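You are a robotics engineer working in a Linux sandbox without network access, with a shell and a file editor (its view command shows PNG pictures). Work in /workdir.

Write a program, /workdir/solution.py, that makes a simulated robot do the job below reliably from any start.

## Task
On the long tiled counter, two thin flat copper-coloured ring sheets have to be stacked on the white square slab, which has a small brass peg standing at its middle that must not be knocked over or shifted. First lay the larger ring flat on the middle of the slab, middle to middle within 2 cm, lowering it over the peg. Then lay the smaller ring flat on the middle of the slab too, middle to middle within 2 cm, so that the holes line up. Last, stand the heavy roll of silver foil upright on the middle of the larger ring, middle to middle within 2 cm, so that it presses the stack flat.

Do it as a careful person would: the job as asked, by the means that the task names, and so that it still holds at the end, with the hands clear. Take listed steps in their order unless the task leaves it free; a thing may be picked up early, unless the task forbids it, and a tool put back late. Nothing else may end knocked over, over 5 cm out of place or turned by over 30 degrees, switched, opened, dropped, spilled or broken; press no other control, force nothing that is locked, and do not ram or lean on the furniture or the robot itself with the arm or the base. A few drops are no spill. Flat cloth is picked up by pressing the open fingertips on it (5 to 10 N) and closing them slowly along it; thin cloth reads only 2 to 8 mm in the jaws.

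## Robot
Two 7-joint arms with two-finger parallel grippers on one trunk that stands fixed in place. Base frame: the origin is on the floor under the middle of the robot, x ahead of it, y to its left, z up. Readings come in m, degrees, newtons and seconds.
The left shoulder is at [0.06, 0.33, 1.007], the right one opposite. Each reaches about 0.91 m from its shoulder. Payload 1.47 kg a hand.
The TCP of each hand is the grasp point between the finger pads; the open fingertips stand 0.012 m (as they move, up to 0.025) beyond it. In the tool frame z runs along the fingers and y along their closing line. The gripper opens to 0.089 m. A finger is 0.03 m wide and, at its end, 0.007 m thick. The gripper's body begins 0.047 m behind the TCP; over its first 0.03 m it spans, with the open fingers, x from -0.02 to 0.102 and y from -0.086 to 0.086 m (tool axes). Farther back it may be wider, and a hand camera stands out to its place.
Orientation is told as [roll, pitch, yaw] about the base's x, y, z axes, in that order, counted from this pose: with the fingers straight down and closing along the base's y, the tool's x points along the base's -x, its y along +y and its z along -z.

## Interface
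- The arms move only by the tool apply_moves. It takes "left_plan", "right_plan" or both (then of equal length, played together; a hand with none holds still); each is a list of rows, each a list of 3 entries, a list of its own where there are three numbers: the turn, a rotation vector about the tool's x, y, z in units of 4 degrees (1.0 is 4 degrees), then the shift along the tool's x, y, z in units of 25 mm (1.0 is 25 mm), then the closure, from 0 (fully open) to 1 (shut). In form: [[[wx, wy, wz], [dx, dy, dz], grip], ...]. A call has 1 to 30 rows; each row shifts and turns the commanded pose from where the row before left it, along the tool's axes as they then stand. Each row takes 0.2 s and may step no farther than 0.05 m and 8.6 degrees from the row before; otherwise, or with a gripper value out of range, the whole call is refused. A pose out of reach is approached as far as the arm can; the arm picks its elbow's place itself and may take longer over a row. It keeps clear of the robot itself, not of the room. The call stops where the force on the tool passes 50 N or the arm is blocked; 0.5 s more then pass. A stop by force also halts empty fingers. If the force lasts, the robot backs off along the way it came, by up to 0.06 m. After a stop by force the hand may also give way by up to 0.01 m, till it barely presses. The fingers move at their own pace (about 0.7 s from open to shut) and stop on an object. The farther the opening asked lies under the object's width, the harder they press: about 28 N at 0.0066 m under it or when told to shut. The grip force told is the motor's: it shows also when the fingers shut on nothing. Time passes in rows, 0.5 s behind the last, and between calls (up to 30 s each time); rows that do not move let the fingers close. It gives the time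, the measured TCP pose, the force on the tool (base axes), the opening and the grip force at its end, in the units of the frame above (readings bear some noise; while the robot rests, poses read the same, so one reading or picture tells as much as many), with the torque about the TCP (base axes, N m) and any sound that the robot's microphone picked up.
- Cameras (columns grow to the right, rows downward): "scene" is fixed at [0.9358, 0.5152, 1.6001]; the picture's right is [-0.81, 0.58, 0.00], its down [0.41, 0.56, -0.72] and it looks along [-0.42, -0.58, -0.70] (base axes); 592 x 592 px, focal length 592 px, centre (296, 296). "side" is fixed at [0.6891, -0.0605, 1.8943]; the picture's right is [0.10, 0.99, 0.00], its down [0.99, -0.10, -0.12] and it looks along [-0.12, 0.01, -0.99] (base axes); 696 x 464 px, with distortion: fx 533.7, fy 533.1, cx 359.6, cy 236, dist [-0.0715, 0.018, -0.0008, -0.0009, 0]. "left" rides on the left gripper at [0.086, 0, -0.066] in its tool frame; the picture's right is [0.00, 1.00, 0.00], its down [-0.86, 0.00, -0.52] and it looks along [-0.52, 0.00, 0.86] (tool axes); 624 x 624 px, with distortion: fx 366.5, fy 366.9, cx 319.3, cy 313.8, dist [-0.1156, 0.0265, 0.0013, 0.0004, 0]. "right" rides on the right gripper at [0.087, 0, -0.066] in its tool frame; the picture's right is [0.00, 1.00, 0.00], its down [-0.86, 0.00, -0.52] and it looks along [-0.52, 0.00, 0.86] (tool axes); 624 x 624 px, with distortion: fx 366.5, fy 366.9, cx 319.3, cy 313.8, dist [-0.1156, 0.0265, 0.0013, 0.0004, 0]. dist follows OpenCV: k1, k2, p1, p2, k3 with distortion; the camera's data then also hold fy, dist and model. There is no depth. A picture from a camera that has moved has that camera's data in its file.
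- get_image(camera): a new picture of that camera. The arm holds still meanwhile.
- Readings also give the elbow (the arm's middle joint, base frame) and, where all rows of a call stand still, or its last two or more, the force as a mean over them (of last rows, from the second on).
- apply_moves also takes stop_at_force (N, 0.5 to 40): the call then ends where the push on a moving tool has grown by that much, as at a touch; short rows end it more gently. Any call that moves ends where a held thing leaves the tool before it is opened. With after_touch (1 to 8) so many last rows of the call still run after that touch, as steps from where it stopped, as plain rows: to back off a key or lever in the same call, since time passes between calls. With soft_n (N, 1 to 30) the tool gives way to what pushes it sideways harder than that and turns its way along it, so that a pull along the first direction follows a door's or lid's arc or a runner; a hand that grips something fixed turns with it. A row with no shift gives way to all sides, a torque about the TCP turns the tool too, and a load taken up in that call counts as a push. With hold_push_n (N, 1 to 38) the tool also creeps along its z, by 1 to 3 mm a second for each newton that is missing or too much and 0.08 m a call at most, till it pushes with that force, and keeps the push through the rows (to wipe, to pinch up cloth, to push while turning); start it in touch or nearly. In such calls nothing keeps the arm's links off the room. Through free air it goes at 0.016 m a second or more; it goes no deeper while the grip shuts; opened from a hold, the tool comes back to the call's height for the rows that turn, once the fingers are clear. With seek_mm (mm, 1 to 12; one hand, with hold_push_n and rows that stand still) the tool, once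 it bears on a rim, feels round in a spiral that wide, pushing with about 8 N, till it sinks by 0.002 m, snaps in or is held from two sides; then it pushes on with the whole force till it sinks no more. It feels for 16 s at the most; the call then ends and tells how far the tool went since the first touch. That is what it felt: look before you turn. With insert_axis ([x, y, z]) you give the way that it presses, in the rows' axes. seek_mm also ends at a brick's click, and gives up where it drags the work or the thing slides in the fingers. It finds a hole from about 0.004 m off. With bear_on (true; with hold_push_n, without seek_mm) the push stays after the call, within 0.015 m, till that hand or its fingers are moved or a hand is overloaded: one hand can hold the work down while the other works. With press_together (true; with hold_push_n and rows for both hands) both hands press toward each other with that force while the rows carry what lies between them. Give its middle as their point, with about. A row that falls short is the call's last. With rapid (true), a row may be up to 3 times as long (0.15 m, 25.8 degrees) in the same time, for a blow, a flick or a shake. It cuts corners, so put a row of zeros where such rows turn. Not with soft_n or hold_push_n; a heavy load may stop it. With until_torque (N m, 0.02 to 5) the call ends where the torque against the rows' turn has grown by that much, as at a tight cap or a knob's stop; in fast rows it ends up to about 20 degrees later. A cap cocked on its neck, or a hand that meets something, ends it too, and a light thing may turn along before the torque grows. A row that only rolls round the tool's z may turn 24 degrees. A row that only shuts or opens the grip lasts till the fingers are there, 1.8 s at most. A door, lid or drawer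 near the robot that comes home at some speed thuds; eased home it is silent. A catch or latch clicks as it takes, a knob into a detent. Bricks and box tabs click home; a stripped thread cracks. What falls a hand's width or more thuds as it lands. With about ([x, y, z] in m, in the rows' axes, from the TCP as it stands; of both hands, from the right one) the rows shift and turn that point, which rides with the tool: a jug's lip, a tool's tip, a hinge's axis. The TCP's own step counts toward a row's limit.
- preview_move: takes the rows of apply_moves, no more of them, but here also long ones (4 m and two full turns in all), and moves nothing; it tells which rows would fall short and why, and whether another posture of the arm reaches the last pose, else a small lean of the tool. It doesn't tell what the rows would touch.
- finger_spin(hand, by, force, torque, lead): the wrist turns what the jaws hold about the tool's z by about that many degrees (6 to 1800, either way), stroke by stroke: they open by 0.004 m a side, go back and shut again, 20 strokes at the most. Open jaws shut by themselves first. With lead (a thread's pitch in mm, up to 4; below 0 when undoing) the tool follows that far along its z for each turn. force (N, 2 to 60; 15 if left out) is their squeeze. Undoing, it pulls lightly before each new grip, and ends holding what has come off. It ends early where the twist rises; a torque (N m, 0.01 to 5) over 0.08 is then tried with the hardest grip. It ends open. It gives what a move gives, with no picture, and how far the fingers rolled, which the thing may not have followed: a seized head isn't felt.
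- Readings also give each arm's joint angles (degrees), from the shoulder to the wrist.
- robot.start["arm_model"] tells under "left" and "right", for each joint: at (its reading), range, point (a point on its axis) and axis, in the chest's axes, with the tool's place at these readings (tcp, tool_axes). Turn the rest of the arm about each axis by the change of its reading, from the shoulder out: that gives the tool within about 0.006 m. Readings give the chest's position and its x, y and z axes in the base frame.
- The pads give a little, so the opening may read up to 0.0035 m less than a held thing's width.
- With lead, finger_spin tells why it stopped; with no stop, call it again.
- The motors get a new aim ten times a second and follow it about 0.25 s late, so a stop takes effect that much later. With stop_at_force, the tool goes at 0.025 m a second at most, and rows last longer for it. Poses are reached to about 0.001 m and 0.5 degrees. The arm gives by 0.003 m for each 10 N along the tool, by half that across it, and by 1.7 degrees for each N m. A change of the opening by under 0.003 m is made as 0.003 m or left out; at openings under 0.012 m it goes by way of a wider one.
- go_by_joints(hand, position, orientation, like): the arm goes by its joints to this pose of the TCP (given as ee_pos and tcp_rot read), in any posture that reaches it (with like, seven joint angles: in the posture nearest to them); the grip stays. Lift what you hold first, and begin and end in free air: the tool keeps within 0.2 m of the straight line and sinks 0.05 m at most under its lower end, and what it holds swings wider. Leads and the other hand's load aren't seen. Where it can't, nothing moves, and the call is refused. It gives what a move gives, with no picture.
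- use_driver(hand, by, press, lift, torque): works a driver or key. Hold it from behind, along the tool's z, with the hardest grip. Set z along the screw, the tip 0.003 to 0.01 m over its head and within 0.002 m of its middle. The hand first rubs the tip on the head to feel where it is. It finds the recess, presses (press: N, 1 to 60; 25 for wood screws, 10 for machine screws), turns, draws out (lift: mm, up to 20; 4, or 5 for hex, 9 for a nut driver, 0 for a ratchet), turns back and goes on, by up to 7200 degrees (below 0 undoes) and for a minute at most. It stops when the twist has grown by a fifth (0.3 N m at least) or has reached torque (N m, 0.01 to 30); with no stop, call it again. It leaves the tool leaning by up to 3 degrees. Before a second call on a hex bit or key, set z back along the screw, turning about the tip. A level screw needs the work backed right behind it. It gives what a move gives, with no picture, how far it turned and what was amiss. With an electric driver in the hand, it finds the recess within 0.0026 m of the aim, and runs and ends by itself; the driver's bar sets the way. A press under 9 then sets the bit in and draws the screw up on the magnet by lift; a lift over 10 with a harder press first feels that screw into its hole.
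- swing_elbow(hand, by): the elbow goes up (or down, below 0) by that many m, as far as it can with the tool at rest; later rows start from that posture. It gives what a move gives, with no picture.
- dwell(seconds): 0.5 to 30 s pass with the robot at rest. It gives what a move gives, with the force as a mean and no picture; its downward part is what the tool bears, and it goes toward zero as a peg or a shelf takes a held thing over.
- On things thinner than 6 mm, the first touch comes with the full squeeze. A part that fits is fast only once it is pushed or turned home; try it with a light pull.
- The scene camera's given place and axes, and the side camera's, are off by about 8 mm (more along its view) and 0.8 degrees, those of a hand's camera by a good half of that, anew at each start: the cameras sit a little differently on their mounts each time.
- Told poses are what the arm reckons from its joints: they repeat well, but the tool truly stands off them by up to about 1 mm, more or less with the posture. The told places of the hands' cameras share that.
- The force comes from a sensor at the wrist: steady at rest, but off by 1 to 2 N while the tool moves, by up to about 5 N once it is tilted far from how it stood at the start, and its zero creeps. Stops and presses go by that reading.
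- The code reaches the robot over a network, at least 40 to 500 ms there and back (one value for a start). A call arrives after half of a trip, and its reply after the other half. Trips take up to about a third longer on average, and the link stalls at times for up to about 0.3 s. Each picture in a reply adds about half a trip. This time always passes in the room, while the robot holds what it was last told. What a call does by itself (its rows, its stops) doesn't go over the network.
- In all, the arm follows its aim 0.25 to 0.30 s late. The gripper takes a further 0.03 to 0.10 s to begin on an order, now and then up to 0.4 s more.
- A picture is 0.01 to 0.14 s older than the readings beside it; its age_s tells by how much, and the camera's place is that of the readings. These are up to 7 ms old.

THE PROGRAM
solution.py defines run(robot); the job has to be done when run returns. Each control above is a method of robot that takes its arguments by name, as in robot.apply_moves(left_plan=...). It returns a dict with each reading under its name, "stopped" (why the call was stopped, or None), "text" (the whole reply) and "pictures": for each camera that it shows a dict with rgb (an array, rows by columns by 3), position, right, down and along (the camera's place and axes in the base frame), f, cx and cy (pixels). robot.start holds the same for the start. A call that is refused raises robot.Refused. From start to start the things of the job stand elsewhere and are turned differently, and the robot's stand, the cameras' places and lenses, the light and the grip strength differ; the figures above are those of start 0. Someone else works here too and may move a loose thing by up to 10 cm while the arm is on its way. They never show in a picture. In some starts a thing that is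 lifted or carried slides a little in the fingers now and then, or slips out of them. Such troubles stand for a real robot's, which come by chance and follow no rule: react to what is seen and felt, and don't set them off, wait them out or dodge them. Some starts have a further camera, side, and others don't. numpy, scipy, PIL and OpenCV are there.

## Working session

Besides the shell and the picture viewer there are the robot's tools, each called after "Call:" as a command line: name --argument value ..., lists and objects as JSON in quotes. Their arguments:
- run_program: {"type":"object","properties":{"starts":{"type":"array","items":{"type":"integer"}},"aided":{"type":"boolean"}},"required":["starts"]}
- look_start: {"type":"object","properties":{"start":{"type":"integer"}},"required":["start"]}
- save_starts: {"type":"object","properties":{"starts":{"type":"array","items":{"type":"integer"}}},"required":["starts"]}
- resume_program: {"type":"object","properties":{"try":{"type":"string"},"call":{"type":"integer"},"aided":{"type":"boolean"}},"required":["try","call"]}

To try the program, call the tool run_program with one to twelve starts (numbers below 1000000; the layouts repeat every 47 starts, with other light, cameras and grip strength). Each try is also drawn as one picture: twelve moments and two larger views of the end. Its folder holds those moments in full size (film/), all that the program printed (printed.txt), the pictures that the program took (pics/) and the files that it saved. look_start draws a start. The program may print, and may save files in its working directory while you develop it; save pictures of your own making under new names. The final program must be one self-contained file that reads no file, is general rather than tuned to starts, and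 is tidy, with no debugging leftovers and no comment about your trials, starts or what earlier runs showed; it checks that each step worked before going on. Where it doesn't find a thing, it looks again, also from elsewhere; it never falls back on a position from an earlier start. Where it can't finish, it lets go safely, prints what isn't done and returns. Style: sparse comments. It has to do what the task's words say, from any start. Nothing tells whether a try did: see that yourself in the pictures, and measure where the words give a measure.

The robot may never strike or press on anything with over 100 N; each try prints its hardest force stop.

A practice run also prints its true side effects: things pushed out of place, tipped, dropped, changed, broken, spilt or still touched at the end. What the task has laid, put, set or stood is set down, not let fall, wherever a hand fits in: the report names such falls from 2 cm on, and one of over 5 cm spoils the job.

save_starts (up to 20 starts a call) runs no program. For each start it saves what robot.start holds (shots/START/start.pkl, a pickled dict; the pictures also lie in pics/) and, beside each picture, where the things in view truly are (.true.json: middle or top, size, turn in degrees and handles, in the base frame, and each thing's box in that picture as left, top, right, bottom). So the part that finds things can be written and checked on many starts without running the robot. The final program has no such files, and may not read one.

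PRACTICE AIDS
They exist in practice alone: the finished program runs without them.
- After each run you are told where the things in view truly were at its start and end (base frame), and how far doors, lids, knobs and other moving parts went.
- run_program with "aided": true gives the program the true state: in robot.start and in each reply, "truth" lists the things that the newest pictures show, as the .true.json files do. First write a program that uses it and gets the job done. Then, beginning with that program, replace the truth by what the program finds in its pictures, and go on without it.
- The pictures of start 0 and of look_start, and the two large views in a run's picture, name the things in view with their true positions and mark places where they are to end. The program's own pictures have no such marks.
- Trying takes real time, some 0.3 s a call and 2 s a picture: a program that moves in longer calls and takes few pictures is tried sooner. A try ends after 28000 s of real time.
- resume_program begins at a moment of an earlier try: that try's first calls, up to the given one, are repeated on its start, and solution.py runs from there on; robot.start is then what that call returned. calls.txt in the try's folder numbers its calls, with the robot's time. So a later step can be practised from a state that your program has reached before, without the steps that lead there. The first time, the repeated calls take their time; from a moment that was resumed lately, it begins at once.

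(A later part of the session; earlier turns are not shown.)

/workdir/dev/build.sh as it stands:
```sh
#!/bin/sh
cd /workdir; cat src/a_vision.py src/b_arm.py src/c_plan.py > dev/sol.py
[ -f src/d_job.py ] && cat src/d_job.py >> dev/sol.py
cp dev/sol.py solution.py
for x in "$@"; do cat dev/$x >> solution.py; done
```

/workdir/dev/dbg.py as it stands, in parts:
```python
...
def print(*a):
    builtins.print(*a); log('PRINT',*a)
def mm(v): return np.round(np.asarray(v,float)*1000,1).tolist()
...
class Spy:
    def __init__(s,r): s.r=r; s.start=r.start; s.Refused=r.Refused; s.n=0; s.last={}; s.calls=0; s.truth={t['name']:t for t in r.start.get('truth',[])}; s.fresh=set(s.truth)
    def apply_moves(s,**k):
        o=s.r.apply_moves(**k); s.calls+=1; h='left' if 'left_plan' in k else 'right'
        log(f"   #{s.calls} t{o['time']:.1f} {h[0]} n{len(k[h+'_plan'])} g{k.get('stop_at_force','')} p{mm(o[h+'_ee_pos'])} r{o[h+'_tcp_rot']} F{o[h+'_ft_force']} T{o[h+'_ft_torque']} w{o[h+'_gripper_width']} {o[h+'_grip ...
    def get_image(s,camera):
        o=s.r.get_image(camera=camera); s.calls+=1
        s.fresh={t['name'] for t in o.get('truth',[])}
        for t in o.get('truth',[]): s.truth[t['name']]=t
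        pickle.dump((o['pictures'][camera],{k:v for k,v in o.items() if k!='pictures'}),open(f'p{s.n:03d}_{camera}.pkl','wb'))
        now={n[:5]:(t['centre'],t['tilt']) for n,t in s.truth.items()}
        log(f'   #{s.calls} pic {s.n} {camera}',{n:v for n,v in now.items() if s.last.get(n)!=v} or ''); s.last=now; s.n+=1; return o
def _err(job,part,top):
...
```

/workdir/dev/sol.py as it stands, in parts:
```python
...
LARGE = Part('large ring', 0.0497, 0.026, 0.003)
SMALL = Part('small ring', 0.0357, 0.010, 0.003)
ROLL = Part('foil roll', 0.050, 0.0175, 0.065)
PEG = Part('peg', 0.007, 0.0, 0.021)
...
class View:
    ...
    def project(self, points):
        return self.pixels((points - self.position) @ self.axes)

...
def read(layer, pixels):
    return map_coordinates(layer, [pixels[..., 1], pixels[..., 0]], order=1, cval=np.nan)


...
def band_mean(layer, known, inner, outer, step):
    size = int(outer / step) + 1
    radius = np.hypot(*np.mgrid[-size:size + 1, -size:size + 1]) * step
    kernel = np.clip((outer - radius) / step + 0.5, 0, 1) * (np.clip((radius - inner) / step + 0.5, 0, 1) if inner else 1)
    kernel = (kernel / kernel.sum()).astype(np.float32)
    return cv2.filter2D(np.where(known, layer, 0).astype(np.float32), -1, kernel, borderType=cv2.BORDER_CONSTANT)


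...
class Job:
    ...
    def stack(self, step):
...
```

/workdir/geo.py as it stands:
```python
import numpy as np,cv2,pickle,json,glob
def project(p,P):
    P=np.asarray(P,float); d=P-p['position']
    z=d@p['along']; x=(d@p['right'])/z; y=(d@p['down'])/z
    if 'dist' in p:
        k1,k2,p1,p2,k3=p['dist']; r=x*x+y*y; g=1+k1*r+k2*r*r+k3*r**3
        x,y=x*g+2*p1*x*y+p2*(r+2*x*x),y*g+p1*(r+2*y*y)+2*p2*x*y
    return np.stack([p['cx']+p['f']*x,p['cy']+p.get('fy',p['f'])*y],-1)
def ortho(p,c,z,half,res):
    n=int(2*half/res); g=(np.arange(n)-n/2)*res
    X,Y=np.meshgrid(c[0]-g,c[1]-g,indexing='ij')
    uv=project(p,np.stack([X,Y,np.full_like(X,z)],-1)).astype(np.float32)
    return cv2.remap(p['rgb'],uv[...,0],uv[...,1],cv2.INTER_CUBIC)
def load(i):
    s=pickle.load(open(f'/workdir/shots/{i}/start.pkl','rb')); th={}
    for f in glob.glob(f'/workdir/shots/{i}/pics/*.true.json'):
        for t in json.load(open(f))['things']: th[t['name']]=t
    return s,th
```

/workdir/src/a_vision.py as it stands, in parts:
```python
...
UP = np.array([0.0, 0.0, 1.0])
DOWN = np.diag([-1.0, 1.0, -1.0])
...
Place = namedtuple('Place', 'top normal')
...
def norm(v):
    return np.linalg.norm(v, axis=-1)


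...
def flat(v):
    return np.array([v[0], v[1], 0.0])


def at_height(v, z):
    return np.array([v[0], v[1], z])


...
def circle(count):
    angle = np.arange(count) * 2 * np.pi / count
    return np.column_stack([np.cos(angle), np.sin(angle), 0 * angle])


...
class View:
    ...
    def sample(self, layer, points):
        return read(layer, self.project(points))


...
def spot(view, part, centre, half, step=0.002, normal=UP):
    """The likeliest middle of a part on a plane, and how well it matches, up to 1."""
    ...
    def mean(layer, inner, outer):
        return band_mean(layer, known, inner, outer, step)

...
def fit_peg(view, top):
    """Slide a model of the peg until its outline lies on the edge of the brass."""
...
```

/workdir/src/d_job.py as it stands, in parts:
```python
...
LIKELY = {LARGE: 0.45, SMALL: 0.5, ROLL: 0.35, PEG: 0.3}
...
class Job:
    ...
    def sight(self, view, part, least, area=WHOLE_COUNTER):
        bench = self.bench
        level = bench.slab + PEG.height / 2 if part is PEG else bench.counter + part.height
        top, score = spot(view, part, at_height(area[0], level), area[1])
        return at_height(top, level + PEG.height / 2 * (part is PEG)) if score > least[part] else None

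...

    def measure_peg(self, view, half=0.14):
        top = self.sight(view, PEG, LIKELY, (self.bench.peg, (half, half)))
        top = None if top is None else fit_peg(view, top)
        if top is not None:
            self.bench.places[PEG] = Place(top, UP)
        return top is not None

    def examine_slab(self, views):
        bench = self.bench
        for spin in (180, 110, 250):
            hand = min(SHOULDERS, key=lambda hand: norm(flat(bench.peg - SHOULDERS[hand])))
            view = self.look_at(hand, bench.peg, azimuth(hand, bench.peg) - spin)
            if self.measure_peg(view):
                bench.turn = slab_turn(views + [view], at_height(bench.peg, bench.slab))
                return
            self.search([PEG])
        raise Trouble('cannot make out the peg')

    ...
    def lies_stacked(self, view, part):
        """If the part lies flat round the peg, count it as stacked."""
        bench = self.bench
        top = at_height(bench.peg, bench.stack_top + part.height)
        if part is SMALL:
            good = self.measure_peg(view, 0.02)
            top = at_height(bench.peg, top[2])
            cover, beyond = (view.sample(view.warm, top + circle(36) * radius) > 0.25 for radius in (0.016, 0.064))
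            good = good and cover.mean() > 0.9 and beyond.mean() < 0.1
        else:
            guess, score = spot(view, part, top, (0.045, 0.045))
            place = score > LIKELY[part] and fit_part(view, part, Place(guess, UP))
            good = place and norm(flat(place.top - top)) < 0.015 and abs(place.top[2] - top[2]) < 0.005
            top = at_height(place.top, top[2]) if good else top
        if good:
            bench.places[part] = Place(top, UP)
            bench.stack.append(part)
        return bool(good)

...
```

View /tmp/m.png

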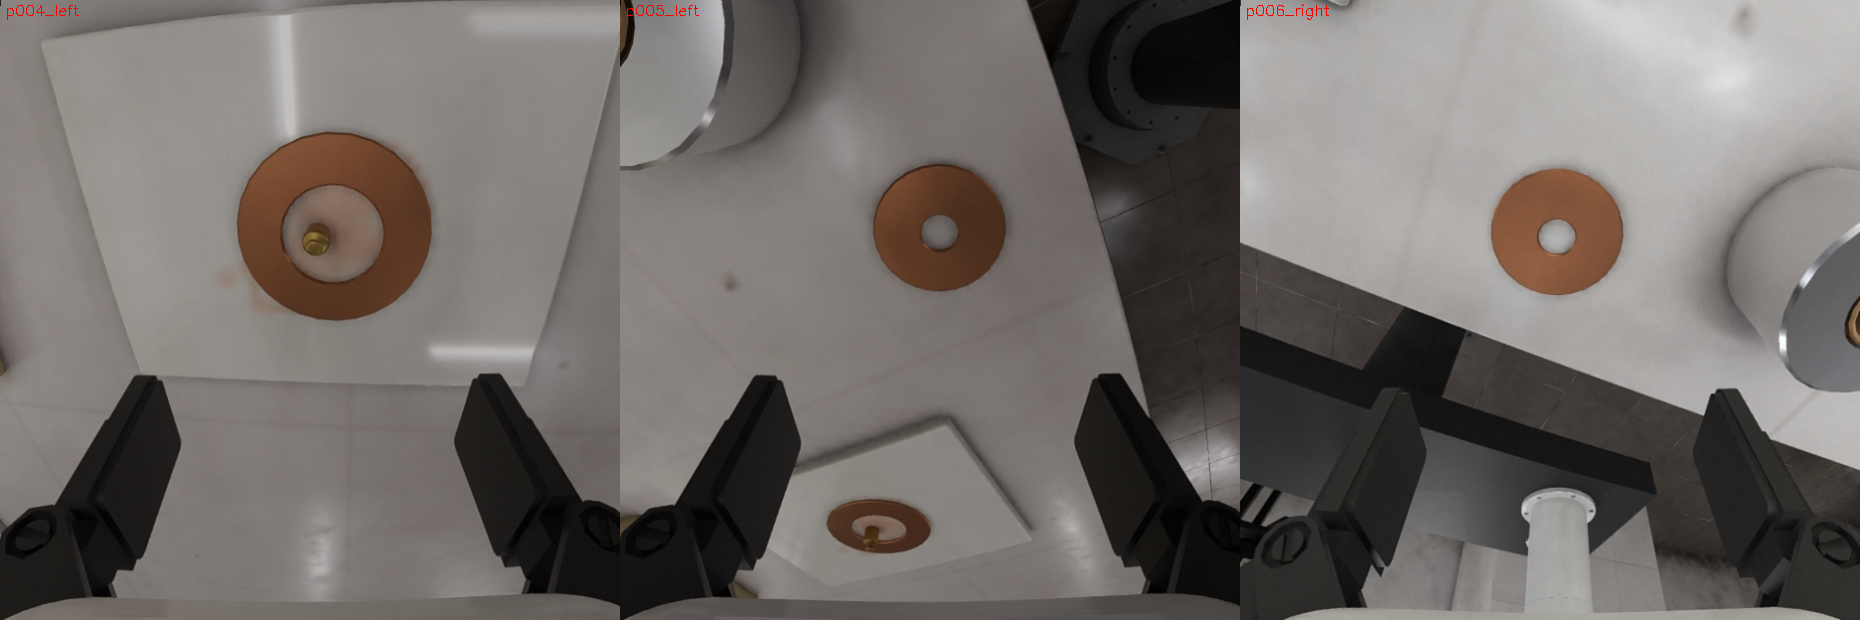

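```bash
cd /workdir && cat > dev/data.py <<'E'
import sys,pickle,glob,re; sys.path[:0]=['/workdir/dev','/workdir']
from sol import *
import geo
TN={LARGE:'large bath ring',SMALL:'small bath ring',ROLL:'foil roll',PEG:'brass weight'}
def files(shots=True,runs='runs/*'):
    out=[('shot',i,c) for i in range(47) for c in geo.load(i)[0]['pictures']] if shots else []
    return out+[('run',f,None) for f in sorted(glob.glob(f'/workdir/{runs}/p*.pkl'))]
def get(item):
    k,a,c=item
    if k=='shot':
        s,th=geo.load(a); return s['pictures'][c],th,c
    d=pickle.load(open(a,'rb'))
    if not isinstance(d,tuple) or not isinstance(d[1],dict) or 'truth' not in d[1]: return None
    return d[0],{t['name']:t for t in d[1]['truth']},a.split('_')[-1][:-4]
E
cat > dev/t9.py <<'E'
from data import *
import multiprocessing as mp
cv2.setNumThreads(1)
def one(item):
    g=get(item)
    if g is None: return []
    pic,th,c=g; v=View(pic); step=0.002
    t=th.get('foil roll'); 
    z=0.955 if t is None else t['centre'][2]+0.0325
    a,b=np.mgrid[0.3:1.0:step,-0.65:0.65:step]; grid=np.stack([a,b,0*a+z],-1); px=v.project(grid)
    warm=read(v.warm,px); grey=read(v.grey,px); known=np.isfinite(warm)
    m=lambda l,i,o:band_mean(l,known,i,o,step)
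    card = np.clip((warm - 0.04) / 0.1, 0, 1); dark = np.clip((0.65 - grey) / 0.2, 0, 1); plain = np.clip((grey - 0.1) / 0.2, 0, 1) * (1 - card)
    sc=m(card,.015,.019)*m(dark,0,.012)*m(plain,.026,.04)**2
    ratio=m(grey,0,.012)/np.maximum(m(grey,.016,.020),.01); inner=m(grey,0,.012); mid=m(grey,0,.005)
    near=np.zeros_like(known) if t is None else np.hypot(a-t['centre'][0],b-t['centre'][1])<0.06
    out=[]
    for kind,mask in(('true',near),('false',~near)):
        s=np.where(mask,sc,0); i=np.unravel_index(s.argmax(),s.shape)
        if s[i]>0.3: out.append((kind,c,round(float(s[i]),2),round(float(ratio[i]),2),round(float(inner[i]),2),round(float(mid[i]),2),item))
    return out
if __name__=='__main__':
    R=[r for o in mp.Pool(2).map(one,files()) for r in o]
    pickle.dump(R,open('/tmp/R.pkl','wb'))
    for k in('true','false'):
        for c in('scene','side','left','right'):
            A=np.array([r[2:6] for r in R if r[0]==k and r[1]==c])
            if len(A): print(k,c,len(A),np.percentile(A,[0,5,50,95,100],axis=0).T.round(2).tolist())
    for r in R:
        if r[0]=='false': print(r)
E
time python3 dev/t9.py
```

```text
true scene 70 [[0.87, 0.9, 0.97, 1.0, 1.0], [0.24, 0.29, 0.36, 0.49, 0.5], [0.11, 0.14, 0.19, 0.27, 0.29], [0.09, 0.13, 0.18, 0.26, 0.28]]
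true side 65 [[0.34, 0.88, 0.99, 1.0, 1.0], [0.13, 0.22, 0.3, 0.48, 0.62], [0.06, 0.12, 0.15, 0.26, 0.37], [0.04, 0.1, 0.13, 0.26, 0.35]]
true left 17 [[0.32, 0.34, 0.87, 0.99, 0.99], [0.22, 0.24, 0.35, 0.51, 0.55], [0.1, 0.12, 0.17, 0.25, 0.27], [0.06, 0.08, 0.16, 0.24, 0.25]]
true right 70 [[0.3, 0.31, 0.96, 1.0, 1.0], [0.16, 0.22, 0.35, 0.53, 0.53], [0.08, 0.1, 0.18, 0.26, 0.31], [0.04, 0.07, 0.15, 0.25, 0.29]]
false scene 4 [[0.3, 0.31, 0.34, 0.45, 0.47], [0.8, 0.81, 0.99, 1.21, 1.22], [0.3, 0.3, 0.34, 0.39, 0.39], [0.28, 0.28, 0.3, 0.34, 0.34]]
false side 1 [[0.31, 0.31, 0.31, 0.31, 0.31], [0.95, 0.95, 0.95, 0.95, 0.95], [0.26, 0.26, 0.26, 0.26, 0.26], [0.27, 0.27, 0.27, 0.27, 0.27]]
false left 10 [[0.3, 0.3, 0.5, 0.72, 0.72], [0.63, 0.79, 1.14, 1.37, 1.42], [0.27, 0.29, 0.48, 0.58, 0.58], [0.27, 0.3, 0.58, 0.79, 0.79]]
false right 14 [[0.34, 0.35, 0.43, 0.68, 0.68], [0.72, 0.97, 1.2, 1.43, 1.48], [0.31, 0.39, 0.62, 0.64, 0.64], [0.28, 0.54, 0.84, 0.89, 0.9]]
('false', 'side', 0.31, 0.95, 0.26, 0.27, ('shot', 24, 'side'))
('false', 'left', 0.3, 1.27, 0.58, 0.56, ('shot', 38, 'left'))
('false', 'left', 0.3, 1.0, 0.27, 0.27, ('shot', 46, 'left'))
('false', 'grip10', 0.34, 0.96, 0.46, 0.42, ('run', '/workdir/runs/010_start24/p004_left_grip10.pkl', None))
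('false', 'grip20', 0.36, 1.05, 0.47, 0.41, ('run', '/workdir/runs/010_start24/p007_left_grip20.pkl', None))
('false', 'settle', 0.68, 1.12, 0.52, 0.74, ('run', '/workdir/runs/010_start24/p016_right_settle.pkl', None))
('false', 'up10', 0.57, 1.08, 0.4, 0.53, ('run', '/workdir/runs/010_start24/p021_right_up10.pkl', None))
('false', 'down', 0.77, 1.07, 0.49, 0.69, ('run', '/workdir/runs/010_start24/p022_right_down.pkl', None))
('false', 'grip20', 0.49, 0.71, 0.35, 0.44, ('run', '/workdir/runs/010_start24/p023_right_grip20.pkl', None))
('false', 'down', 0.34, 1.2, 0.4, 0.58, ('run', '/workdir/runs/010_start24/p025_right_down.pkl', None))
('false', 'grip30', 0.53, 1.02, 0.38, 0.58, ('run', '/workdir/runs/010_start24/p026_right_grip30.pkl', None))
('false', 'up30', 0.51, 1.16, 0.39, 0.45, ('run', '/workdir/runs/010_start24/p027_right_up30.pkl', None))
('false', 'down', 0.7, 1.17, 0.46, 0.65, ('run', '/workdir/runs/010_start24/p028_right_down.pkl', None))
('false', 'settle', 0.68, 1.29, 0.52, 0.84, ('run', '/workdir/runs/011_start10/p013_right_settle.pkl', None))
('false', '', 0.69, 1.31, 0.52, 0.83, ('run', '/workdir/runs/011_start10/p014_right_.pkl', None))
('false', 'up0', 0.81, 1.06, 0.37, 0.51, ('run', '/workdir/runs/011_start10/p015_right_up0.pkl', None))
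('false', '', 0.59, 0.66, 0.42, 0.7, ('run', '/workdir/runs/011_start10/p016_right_.pkl', None))
('false', 'up5', 0.33, 0.54, 0.29, 0.25, ('run', '/workdir/runs/011_start10/p017_right_up5.pkl', None))
('false', '', 0.78, 1.06, 0.44, 0.76, ('run', '/workdir/runs/011_start10/p018_right_.pkl', None))
('false', 'up10', 0.39, 0.53, 0.29, 0.27, ('run', '/workdir/runs/011_start10/p019_right_up10.pkl', None))
('false', '', 0.75, 1.21, 0.45, 0.78, ('run', '/workdir/runs/011_start10/p020_right_.pkl', None))
('false', 'up20', 0.6, 0.6, 0.27, 0.27, ('run', '/workdir/runs/011_start10/p021_right_up20.pkl', None))
('false', '', 0.73, 1.2, 0.47, 0.69, ('run', '/workdir/runs/011_start10/p022_right_.pkl', None))
('false', '', 0.67, 1.08, 0.4, 0.55, ('run', '/workdir/runs/011_start10/p024_right_.pkl', None))
('false', 'settle', 0.7, 1.26, 0.51, 0.8, ('run', '/workdir/runs/011_start27/p013_right_settle.pkl', None))
('false', '', 0.7, 1.26, 0.5, 0.82, ('run', '/workdir/runs/011_start27/p014_right_.pkl', None))
('false', 'up0', 0.73, 0.99, 0.46, 0.57, ('run', '/workdir/runs/011_start27/p015_right_up0.pkl', None))
('false', '', 0.46, 0.65, 0.48, 0.71, ('run', '/workdir/runs/011_start27/p016_right_.pkl', None))
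('false', 'up5', 0.31, 0.58, 0.35, 0.27, ('run', '/workdir/runs/011_start27/p017_right_up5.pkl', None))
('false', '', 0.75, 0.97, 0.51, 0.82, ('run', '/workdir/runs/011_start27/p018_right_.pkl', None))
('false', '', 0.78, 1.11, 0.49, 0.81, ('run', '/workdir/runs/011_start27/p020_right_.pkl', None))
('false', 'up20', 0.65, 0.77, 0.32, 0.38, ('run', '/workdir/runs/011_start27/p021_right_up20.pkl', None))
('false', '', 0.72, 1.26, 0.49, 0.82, ('run', '/workdir/runs/011_start27/p022_right_.pkl', None))
('false', 'up30', 0.76, 1.2, 0.38, 0.51, ('run', '/workdir/runs/011_start27/p023_right_up30.pkl', None))
('false', '', 0.72, 1.2, 0.47, 0.77, ('run', '/workdir/runs/011_start27/p024_right_.pkl', None))
('false', 'up45', 0.66, 1.11, 0.46, 0.52, ('run', '/workdir/runs/011_start27/p025_right_up45.pkl', None))
('false', 'settle', 0.72, 1.16, 0.51, 0.78, ('run', '/workdir/runs/011_start31/p013_right_settle.pkl', None))
('false', '', 0.73, 1.16, 0.5, 0.77, ('run', '/workdir/runs/011_start31/p014_right_.pkl', None))
('false', 'up0', 0.77, 1.07, 0.41, 0.49, ('run', '/workdir/runs/011_start31/p015_right_up0.pkl', None))
('false', '', 0.67, 0.73, 0.43, 0.59, ('run', '/workdir/runs/011_start31/p016_right_.pkl', None))
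('false', 'up5', 0.76, 1.08, 0.38, 0.45, ('run', '/workdir/runs/011_start31/p017_right_up5.pkl', None))
('false', '', 0.79, 0.96, 0.44, 0.66, ('run', '/workdir/runs/011_start31/p018_right_.pkl', None))
('false', 'up10', 0.75, 1.09, 0.36, 0.44, ('run', '/workdir/runs/011_start31/p019_right_up10.pkl', None))
('false', '', 0.79, 1.1, 0.44, 0.72, ('run', '/workdir/runs/011_start31/p020_right_.pkl', None))
('false', 'up20', 0.72, 1.08, 0.33, 0.38, ('run', '/workdir/runs/011_start31/p021_right_up20.pkl', None))
('false', '', 0.75, 1.1, 0.44, 0.67, ('run', '/workdir/runs/011_start31/p022_right_.pkl', None))
('false', 'up30', 0.69, 1.1, 0.36, 0.43, ('run', '/workdir/runs/011_start31/p023_right_up30.pkl', None))
('false', '', 0.72, 1.17, 0.46, 0.7, ('run', '/workdir/runs/011_start31/p024_right_.pkl', None))
('false', 'up45', 0.52, 1.02, 0.46, 0.49, ('run', '/workdir/runs/011_start31/p025_right_up45.pkl', None))
('false', 'up0', 0.39, 1.03, 0.44, 0.48, ('run', '/workdir/runs/011_start8/p002_left_up0.pkl', None))
('false', 'settle', 0.7, 1.21, 0.54, 0.85, ('run', '/workdir/runs/011_start8/p013_right_settle.pkl', None))
('false', '', 0.71, 1.23, 0.53, 0.84, ('run', '/workdir/runs/011_start8/p014_right_.pkl', None))
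('false', 'up0', 0.82, 0.99, 0.39, 0.49, ('run', '/workdir/runs/011_start8/p015_right_up0.pkl', None))
('false', '', 0.49, 0.6, 0.42, 0.64, ('run', '/workdir/runs/011_start8/p016_right_.pkl', None))
('false', 'up5', 0.84, 1.03, 0.37, 0.46, ('run', '/workdir/runs/011_start8/p017_right_up5.pkl', None))
('false', '', 0.68, 0.75, 0.44, 0.67, ('run', '/workdir/runs/011_start8/p018_right_.pkl', None))
('false', 'up10', 0.81, 0.94, 0.36, 0.41, ('run', '/workdir/runs/011_start8/p019_right_up10.pkl', None))
('false', '', 0.73, 0.88, 0.45, 0.72, ('run', '/workdir/runs/011_start8/p020_right_.pkl', None))
('false', 'up20', 0.77, 1.1, 0.35, 0.42, ('run', '/workdir/runs/011_start8/p021_right_up20.pkl', None))
('false', '', 0.74, 1.16, 0.47, 0.79, ('run', '/workdir/runs/011_start8/p022_right_.pkl', None))
('false', 'up30', 0.75, 1.09, 0.39, 0.48, ('run', '/workdir/runs/011_start8/p023_right_up30.pkl', None))
('false', '', 0.68, 1.1, 0.49, 0.73, ('run', '/workdir/runs/011_start8/p024_right_.pkl', None))
('false', 'up45', 0.48, 0.98, 0.49, 0.53, ('run', '/workdir/runs/011_start8/p025_right_up45.pkl', None))
('false', 'settle', 0.73, 1.28, 0.48, 0.8, ('run', '/workdir/runs/012_start10/p000_right_settle.pkl', None))
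('false', 'up5', 0.44, 0.57, 0.4, 0.63, ('run', '/workdir/runs/012_start10/p001_right_up5.pkl', None))
('false', '', 0.31, 0.62, 0.41, 0.44, ('run', '/workdir/runs/012_start10/p002_right_.pkl', None))
('false', 'up10', 0.64, 0.71, 0.39, 0.67, ('run', '/workdir/runs/012_start10/p003_right_up10.pkl', None))
('false', '', 0.48, 0.59, 0.38, 0.62, ('run', '/workdir/runs/012_start10/p004_right_.pkl', None))
('false', 'up20', 0.7, 1.03, 0.37, 0.64, ('run', '/workdir/runs/012_start10/p005_right_up20.pkl', None))
('false', '', 0.68, 0.91, 0.37, 0.65, ('run', '/workdir/runs/012_start10/p006_right_.pkl', None))
('false', 'up10', 0.62, 0.71, 0.39, 0.66, ('run', '/workdir/runs/012_start10/p007_right_up10.pkl', None))
('false', '', 0.44, 0.57, 0.38, 0.64, ('run', '/workdir/runs/012_start10/p008_right_.pkl', None))
('false', 'up20', 0.69, 1.07, 0.41, 0.71, ('run', '/workdir/runs/012_start10/p009_right_up20.pkl', None))
('false', '', 0.69, 0.96, 0.4, 0.72, ('run', '/workdir/runs/012_start10/p010_right_.pkl', None))
('false', 'up30', 0.68, 1.1, 0.45, 0.67, ('run', '/workdir/runs/012_start10/p013_right_up30.pkl', None))
('false', '', 0.69, 1.12, 0.43, 0.74, ('run', '/workdir/runs/012_start10/p014_right_.pkl', None))
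('false', 'settle', 0.76, 1.2, 0.47, 0.78, ('run', '/workdir/runs/012_start27/p000_right_settle.pkl', None))
('false', 'up5', 0.42, 0.62, 0.46, 0.68, ('run', '/workdir/runs/012_start27/p001_right_up5.pkl', None))
('false', 'up10', 0.53, 0.66, 0.44, 0.67, ('run', '/workdir/runs/012_start27/p003_right_up10.pkl', None))
('false', '', 0.39, 0.63, 0.44, 0.59, ('run', '/workdir/runs/012_start27/p004_right_.pkl', None))
('false', 'up20', 0.72, 0.84, 0.4, 0.67, ('run', '/workdir/runs/012_start27/p005_right_up20.pkl', None))
('false', '', 0.62, 0.71, 0.4, 0.64, ('run', '/workdir/runs/012_start27/p006_right_.pkl', None))
('false', 'up10', 0.54, 0.67, 0.44, 0.65, ('run', '/workdir/runs/012_start27/p007_right_up10.pkl', None))
('false', '', 0.37, 0.63, 0.43, 0.53, ('run', '/workdir/runs/012_start27/p008_right_.pkl', None))
('false', 'up20', 0.7, 0.86, 0.41, 0.67, ('run', '/workdir/runs/012_start27/p009_right_up20.pkl', None))
('false', '', 0.61, 0.72, 0.4, 0.64, ('run', '/workdir/runs/012_start27/p010_right_.pkl', None))
('false', 'up45', 0.61, 1.05, 0.49, 0.71, ('run', '/workdir/runs/012_start27/p011_right_up45.pkl', None))
('false', '', 0.6, 1.05, 0.5, 0.72, ('run', '/workdir/runs/012_start27/p012_right_.pkl', None))
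('false', 'up30', 0.71, 1.03, 0.43, 0.69, ('run', '/workdir/runs/012_start27/p013_right_up30.pkl', None))
('false', '', 0.69, 0.94, 0.42, 0.7, ('run', '/workdir/runs/012_start27/p014_right_.pkl', None))
('false', '', 0.34, 1.28, 0.55, 0.47, ('run', '/workdir/runs/012_start27/p019_left_.pkl', None))
('false', '', 0.33, 1.33, 0.57, 0.53, ('run', '/workdir/runs/012_start27/p021_left_.pkl', None))
('false', '', 0.34, 1.25, 0.49, 0.32, ('run', '/workdir/runs/012_start27/p023_left_.pkl', None))
('false', 'far', 0.4, 1.15, 0.63, 0.89, ('run', '/workdir/runs/013_start22/p000_right_far.pkl', None))
('false', 'far', 0.39, 1.15, 0.64, 0.89, ('run', '/workdir/runs/013_start22/p001_right_far.pkl', None))
('false', 'cal', 0.62, 1.11, 0.57, 0.84, ('run', '/workdir/runs/013_start22/p003_right_cal.pkl', None))
('false', 'cal', 0.65, 0.95, 0.5, 0.65, ('run', '/workdir/runs/013_start22/p005_right_cal.pkl', None))
('false', 'cal', 0.6, 1.02, 0.54, 0.77, ('run', '/workdir/runs/013_start22/p006_right_cal.pkl', None))
('false', 'cal', 0.64, 0.98, 0.54, 0.69, ('run', '/workdir/runs/013_start22/p008_right_cal.pkl', None))
('false', 'cal', 0.48, 1.13, 0.59, 0.75, ('run', '/workdir/runs/013_start22/p010_right_cal.pkl', None))
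('false', 'bras', 0.49, 0.97, 0.45, 0.73, ('run', '/workdir/runs/013_start22/p012_right_bras.pkl', None))
('false', 'cal', 0.49, 1.13, 0.46, 0.63, ('run', '/workdir/runs/013_start22/p018_left_cal.pkl', None))
('false', 'cal', 0.75, 1.15, 0.45, 0.64, ('run', '/workdir/runs/013_start22/p020_left_cal.pkl', None))
('false', 'cal', 0.52, 1.12, 0.59, 0.82, ('run', '/workdir/runs/013_start31/p003_right_cal.pkl', None))
('false', 'cal', 0.73, 0.91, 0.47, 0.61, ('run', '/workdir/runs/013_start31/p005_right_cal.pkl', None))
('false', 'cal', 0.51, 0.97, 0.57, 0.7, ('run', '/workdir/runs/013_start31/p006_right_cal.pkl', None))
('false', 'cal', 0.52, 1.04, 0.59, 0.75, ('run', '/workdir/runs/013_start31/p008_right_cal.pkl', None))
('false', 'cal', 0.48, 1.09, 0.58, 0.69, ('run', '/workdir/runs/013_start31/p010_right_cal.pkl', None))
('false', 'cal', 0.57, 0.85, 0.54, 0.74, ('run', '/workdir/runs/013_start31/p017_left_cal.pkl', None))
('false', 'far', 0.32, 1.13, 0.65, 0.88, ('run', '/workdir/runs/013_start4/p000_right_far.pkl', None))
('false', 'far', 0.34, 1.13, 0.65, 0.87, ('run', '/workdir/runs/013_start4/p001_right_far.pkl', None))
('false', 'cal', 0.59, 1.08, 0.57, 0.8, ('run', '/workdir/runs/013_start4/p003_right_cal.pkl', None))
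('false', 'cal', 0.69, 0.94, 0.5, 0.65, ('run', '/workdir/runs/013_start4/p005_right_cal.pkl', None))
('false', 'cal', 0.66, 0.94, 0.52, 0.66, ('run', '/workdir/runs/013_start4/p006_right_cal.pkl', None))
('false', 'cal', 0.63, 1.0, 0.55, 0.7, ('run', '/workdir/runs/013_start4/p008_right_cal.pkl', None))
('false', 'cal', 0.47, 1.11, 0.59, 0.71, ('run', '/workdir/runs/013_start4/p010_right_cal.pkl', None))
('false', 'cal', 0.79, 1.13, 0.5, 0.75, ('run', '/workdir/runs/013_start4/p017_left_cal.pkl', None))
('false', 'cal', 0.58, 1.08, 0.5, 0.68, ('run', '/workdir/runs/013_start4/p019_left_cal.pkl', None))
('false', 'left', 0.72, 1.32, 0.45, 0.71, ('run', '/workdir/runs/015_start22/p003_left.pkl', None))
('false', 'right', 0.51, 1.19, 0.61, 0.83, ('run', '/workdir/runs/016_start22/p005_right.pkl', None))
('false', 'scene', 0.3, 0.84, 0.39, 0.31, ('run', '/workdir/runs/016_start22/p007_scene.pkl', None))
('false', 'right', 0.35, 1.41, 0.44, 0.68, ('run', '/workdir/runs/016_start22/p008_right.pkl', None))
('false', 'left', 0.31, 1.15, 0.58, 0.58, ('run', '/workdir/runs/017_start1/p002_left.pkl', None))
('false', 'right', 0.68, 0.72, 0.31, 0.28, ('run', '/workdir/runs/017_start1/p006_right.pkl', None))
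('false', 'scene', 0.35, 1.22, 0.39, 0.34, ('run', '/workdir/runs/017_start1/p007_scene.pkl', None))
('false', 'right', 0.38, 1.12, 0.61, 0.81, ('run', '/workdir/runs/017_start1/p008_right.pkl', None))
('false', 'right', 0.46, 1.2, 0.62, 0.9, ('run', '/workdir/runs/017_start22/p005_right.pkl', None))
('false', 'right', 0.68, 1.11, 0.53, 0.74, ('run', '/workdir/runs/017_start22/p007_right.pkl', None))
('false', 'right', 0.34, 1.48, 0.46, 0.71, ('run', '/workdir/runs/017_start22/p010_right.pkl', None))
('false', 'left', 0.66, 1.14, 0.53, 0.77, ('run', '/workdir/runs/017_start4/p005_left.pkl', None))
('false', 'right', 0.4, 1.18, 0.64, 0.81, ('run', '/workdir/runs/017_start4/p006_right.pkl', None))
('false', 'right', 0.44, 1.21, 0.63, 0.86, ('run', '/workdir/runs/017_start4/p007_right.pkl', None))
('false', 'right', 0.43, 1.2, 0.63, 0.85, ('run', '/workdir/runs/017_start4/p008_right.pkl', None))
('false', 'right', 0.43, 1.21, 0.64, 0.86, ('run', '/workdir/runs/017_start4/p009_right.pkl', None))
('false', 'right', 0.44, 1.21, 0.63, 0.86, ('run', '/workdir/runs/017_start4/p010_right.pkl', None))
('false', 'right', 0.42, 1.21, 0.64, 0.86, ('run', '/workdir/runs/017_start4/p011_right.pkl', None))
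('false', 'right', 0.42, 1.21, 0.64, 0.88, ('run', '/workdir/runs/017_start4/p012_right.pkl', None))
('false', 'left', 0.7, 1.16, 0.53, 0.79, ('run', '/workdir/runs/017_start9/p005_left.pkl', None))
('false', 'left', 0.61, 0.63, 0.31, 0.34, ('run', '/workdir/runs/017_start9/p006_left.pkl', None))
('false', 'scene', 0.34, 0.8, 0.3, 0.28, ('run', '/workdir/runs/017_start9/p007_scene.pkl', None))
('false', 'left', 0.71, 1.14, 0.52, 0.78, ('run', '/workdir/runs/017_start9/p008_left.pkl', None))
('false', 'scene', 0.47, 1.15, 0.3, 0.28, ('run', '/workdir/runs/017_start9/p010_scene.pkl', None))
('false', 'left', 0.38, 1.42, 0.41, 0.59, ('run', '/workdir/runs/017_start9/p011_left.pkl', None))
('false', 'left', 0.31, 0.98, 0.44, 0.44, ('run', '/workdir/runs/017_start9/p012_left.pkl', None))
real	0m35.619s
user	1m3.544s
sys	0m6.220s
```

```bash
cd /workdir && cat > dev/ed.py <<'E'
def sub(p,a,b):
    p='/workdir/'+p; s=open(p).read(); assert s.count(a)==1,(p,a,s.count(a)); open(p,'w').write(s.replace(a,b))
def between(p,a,z,b):
    p='/workdir/'+p; s=open(p).read(); i=s.index(a); j=s.index(z,i+1) if z else len(s); open(p,'w').write(s[:i]+b+s[j:])
V,A,P,J='src/a_vision.py','src/b_arm.py','src/c_plan.py','src/d_job.py'
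E
cd dev && python3 - <<'E'
from ed import *
between(V,"        card = np.clip((warm - 0.04)","    else:\n        bright","""        card, grey = np.clip((warm - 0.04) / 0.1, 0, 1), read(view.grey, pixels)
        bore = np.maximum(mean(grey, 0, 0.012), mean(grey, 0, 0.005))
        dark = np.clip((0.75 - bore / np.maximum(mean(grey, 0.016, 0.020), 0.01)) / 0.2, 0, 1)
        plain = np.clip((grey - 0.1) / 0.2, 0, 1) * (1 - card)
        score = mean(card, 0.015, 0.019) * dark * mean(plain, 0.026, 0.040) ** 2
""")
between(J,"            good = self.measure_peg(view, 0.02)","        else:\n            guess","""            peg = self.find_peg(view, 0.02)
            top = top if peg is None else at_height(peg, top[2])
            cover, beyond = (view.sample(view.warm, top + circle(36) * radius) > 0.25 for radius in (0.016, 0.064))
            good = peg is not None and cover.mean() > 0.9 and beyond.mean() < 0.1
""")
between(J,"    def measure_peg(self","    def examine_slab","""    def find_peg(self, view, half):
        top = self.sight(view, PEG, LIKELY, (self.bench.peg, (half, half)))
        return None if top is None else fit_peg(view, top)

    def measure_peg(self, view):
        top = self.find_peg(view, 0.14)
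        if top is not None:
            self.bench.places[PEG] = Place(top, UP)
        return top is not None

""")
sub('dev/dbg.py',"""o=s.r.apply_moves(**k); s.calls+=1; h='left' if 'left_plan' in k else 'right'
""","""o=s.r.apply_moves(**k); s.calls+=1; h='left' if 'left_plan' in k else 'right'
        rd=lambda o:[np.array(o[h+'_ee_pos'],float),Rotation.from_euler('xyz',o[h+'_tcp_rot'],degrees=True).as_matrix()@DOWN]
        c=s.cmd.setdefault(h,rd(s.start))
        for w,d,_ in k[h+'_plan']: c[0]=c[0]+c[1]@np.array(d)*0.025; c[1]=c[1]@Rotation.from_rotvec(np.array(w)*4,degrees=True).as_matrix()
        m=rd(o); res=mm(m[0]-c[0]),np.round(Rotation.from_matrix(m[1]@c[1].T).as_rotvec(degrees=True),1).tolist()
        if o['stopped']: c[0]=m[0]
        open('res.txt','a').write(f"{s.calls} {h[0]} n{len(k[h+'_plan'])} g{k.get('stop_at_force','')} {res} {'STOP' if o['stopped'] else ''}\\n")
""")
sub('dev/dbg.py',"s.last={};","s.last={}; s.cmd={};")
E
cd ..; sh dev/build.sh dbg.py; cat > dev/t9.py <<'E'
from data import *
import multiprocessing as mp
cv2.setNumThreads(1)
def one(item):
    g=get(item)
    if g is None: return []
    pic,th,c=g; v=View(pic); t=th.get('foil roll')
    z=0.955 if t is None else t['centre'][2]+0.0325
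    top,sc=spot(v,ROLL,np.array([0.65,0,z]),(0.35,0.65))
    return [(t is not None and norm(flat(top-t['centre']))<0.06,round(sc,2),str(item[1])[-28:],item[2])]
if __name__=='__main__':
    R=[r for o in mp.Pool(2).map(one,files()) for r in o]
    print('true',sorted(r[1] for r in R if r[0] and r[3]=='scene')[:6],sum(r[0] and r[1]>0.6 for r in R),sum(r[0] and r[1]>0.3 for r in R))
    print('false',sorted((r[1:] for r in R if not r[0]),key=lambda r:-r[0])[:8])
E
python3 dev/t9.py
```

```text
true [0.88, 0.88, 0.89, 0.92, 0.94, 0.95] 270 323
false [(0.55, '_start10/p021_right_up20.pkl', None), (0.4, '_start10/p019_right_up10.pkl', None), (0.38, 'uns/017_start9/p006_left.pkl', None), (0.36, 'ns/017_start1/p006_right.pkl', None), (0.35, '11_start8/p015_right_up0.pkl', None), (0.34, '1_start10/p017_right_up5.pkl', None), (0.33, '_start27/p021_right_up20.pkl', None), (0.33, '/012_start10/p004_right_.pkl', None)]
```

Call:
run_program --starts '[4,0,25,13,27,10]' --aided true

```text
start 4: the program ran to its end; ended at 158 s after 84 calls; force stops 0; side effects: none; picture: runs/018_start4/film.png
truly, at the start (base frame, m): large bath ring middle [0.584, 0.33, 0.891], turned 57.0 degrees; ointment slab middle [0.73, 0.126, 0.896], turned -90.0 degrees; small bath ring middle [0.542, -0.101, 0.891], turned 77.0 degrees; foil roll middle [0.597, -0.238, 0.922], turned 155.0 degrees; brass weight middle [0.73, 0.126, 0.912], turned 180.0 degrees
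truly, at the end (base frame, m): large bath ring middle [0.722, 0.126, 0.903], turned 54.0 degrees; ointment slab middle [0.73, 0.126, 0.896], turned -90.0 degrees; small bath ring middle [0.728, 0.127, 0.906], turned 82.0 degrees; foil roll middle [0.729, 0.124, 0.94], turned 171.0 degrees; brass weight middle [0.73, 0.126, 0.912], turned 180.0 degrees
Both rings and the roll are stacked over the peg.

start 0: the program ran to its end; ended at 240 s after 143 calls; force stops 0; side effects: none; picture: runs/018_start0/film.png
truly, at the start (base frame, m): large bath ring middle [0.556, 0.162, 0.891], turned -67.0 degrees; ointment slab middle [0.776, 0.05, 0.896], turned -90.0 degrees; small bath ring middle [0.798, -0.204, 0.891], turned -97.0 degrees; foil roll middle [0.604, -0.216, 0.922], turned -43.0 degrees; brass weight middle [0.776, 0.05, 0.912], turned 180.0 degrees
truly, at the end (base frame, m): large bath ring middle [0.767, 0.051, 0.903], turned -58.0 degrees; ointment slab middle [0.776, 0.05, 0.896], turned -90.0 degrees; small bath ring middle [0.581, -0.101, 0.891], turned -54.0 degrees; foil roll middle [0.604, -0.216, 0.922], turned -43.0 degrees; brass weight middle [0.776, 0.05, 0.912], turned 180.0 degrees
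large ring: it slipped out of the fingers
small ring: it slipped out of the fingers
small ring: it slipped out of the fingers
small ring: it slipped out of the fingers
small ring: it slipped out of the fingers
small ring: it slipped out of the fingers
Not stacked: small ring, foil roll

start 25: the program ran to its end; ended at 172 s after 99 calls; force stops 0; side effects: none; picture: runs/018_start25/film.png
truly, at the start (base frame, m): large bath ring middle [0.806, 0.428, 0.891], turned -11.0 degrees; ointment slab middle [0.73, 0.239, 0.896], turned -90.0 degrees; small bath ring middle [0.71, 0.049, 0.891], turned 180.0 degrees; foil roll middle [0.548, -0.099, 0.922], turned 46.0 degrees; brass weight middle [0.73, 0.239, 0.912], turned 180.0 degrees
truly, at the end (base frame, m): large bath ring middle [0.724, 0.242, 0.903], turned -47.0 degrees; ointment slab middle [0.73, 0.239, 0.896], turned -90.0 degrees; small bath ring middle [0.733, 0.249, 0.906], turned -100.0 degrees; foil roll middle [0.734, 0.241, 0.94], turned 63.0 degrees; brass weight middle [0.733, 0.246, 0.912], turned -177.0 degrees
large ring: it has been moved
Both rings and the roll are stacked over the peg.

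start 13: the program ran to its end; ended at 194 s after 105 calls; force stops 0; side effects: none; picture: runs/018_start13/film.png
truly, at the start (base frame, m): large bath ring middle [0.807, 0.401, 0.891], turned 47.0 degrees; ointment slab middle [0.68, 0.213, 0.896], turned -90.0 degrees; small bath ring middle [0.651, -0.06, 0.891], turned 158.0 degrees; foil roll middle [0.478, -0.212, 0.922], turned 176.0 degrees; brass weight middle [0.68, 0.213, 0.912], turned 180.0 degrees
truly, at the end (base frame, m): large bath ring middle [0.674, 0.216, 0.903], turned -2.0 degrees; ointment slab middle [0.68, 0.213, 0.896], turned -90.0 degrees; small bath ring middle [0.68, 0.213, 0.906], turned -116.0 degrees; foil roll middle [0.68, 0.208, 0.94], turned -156.0 degrees; brass weight middle [0.68, 0.213, 0.912], turned 180.0 degrees
large ring: it is no longer there
large ring: it slipped out of the fingers
Both rings and the roll are stacked over the peg.

start 27: the program ran to its end; ended at 165 s after 91 calls; force stops 0; side effects: none; picture: runs/018_start27/film.png
truly, at the start (base frame, m): large bath ring middle [0.458, 0.327, 0.891], turned 163.0 degrees; ointment slab middle [0.68, 0.174, 0.896], turned -90.0 degrees; small bath ring middle [0.629, -0.008, 0.891], turned 101.0 degrees; foil roll middle [0.496, -0.252, 0.922], turned 122.0 degrees; brass weight middle [0.68, 0.174, 0.912], turned 180.0 degrees
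truly, at the end (base frame, m): large bath ring middle [0.672, 0.171, 0.903], turned 174.0 degrees; ointment slab middle [0.68, 0.174, 0.896], turned -90.0 degrees; small bath ring middle [0.679, 0.173, 0.906], turned 178.0 degrees; foil roll middle [0.681, 0.172, 0.94], turned 132.0 degrees; brass weight middle [0.68, 0.174, 0.912], turned 180.0 degrees
large ring: it has been moved
Both rings and the roll are stacked over the peg.

start 10: the program ran to its end; ended at 347 s after 200 calls; force stops 0; side effects: ointment slab was pushed out of place; picture: runs/018_start10/film.png
truly, at the start (base frame, m): large bath ring middle [0.466, 0.169, 0.891], turned -63.0 degrees; ointment slab middle [0.68, 0.021, 0.896], turned -90.0 degrees; small bath ring middle [0.692, -0.202, 0.891], turned 7.0 degrees; foil roll middle [0.511, -0.263, 0.922], turned 118.0 degrees; brass weight middle [0.68, 0.021, 0.912], turned 180.0 degrees
truly, at the end (base frame, m): large bath ring middle [0.697, 0.092, 0.903], turned -65.0 degrees; ointment slab middle [0.701, 0.099, 0.896], turned -88.0 degrees; small bath ring middle [0.701, 0.098, 0.906], turned -11.0 degrees; foil roll middle [0.657, -0.107, 0.922], turned 133.0 degrees; brass weight middle [0.701, 0.098, 0.912], turned -178.0 degrees
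large ring: it slipped out of the fingers
small ring: it has been moved
foil roll: cannot see the peg
foil roll: cannot see the peg
foil roll: cannot see the peg
foil roll: it slipped out of the fingers
foil roll: cannot see the peg
foil roll: cannot see the peg
foil roll: cannot see the peg
foil roll: cannot see the peg
Not stacked: foil roll
```

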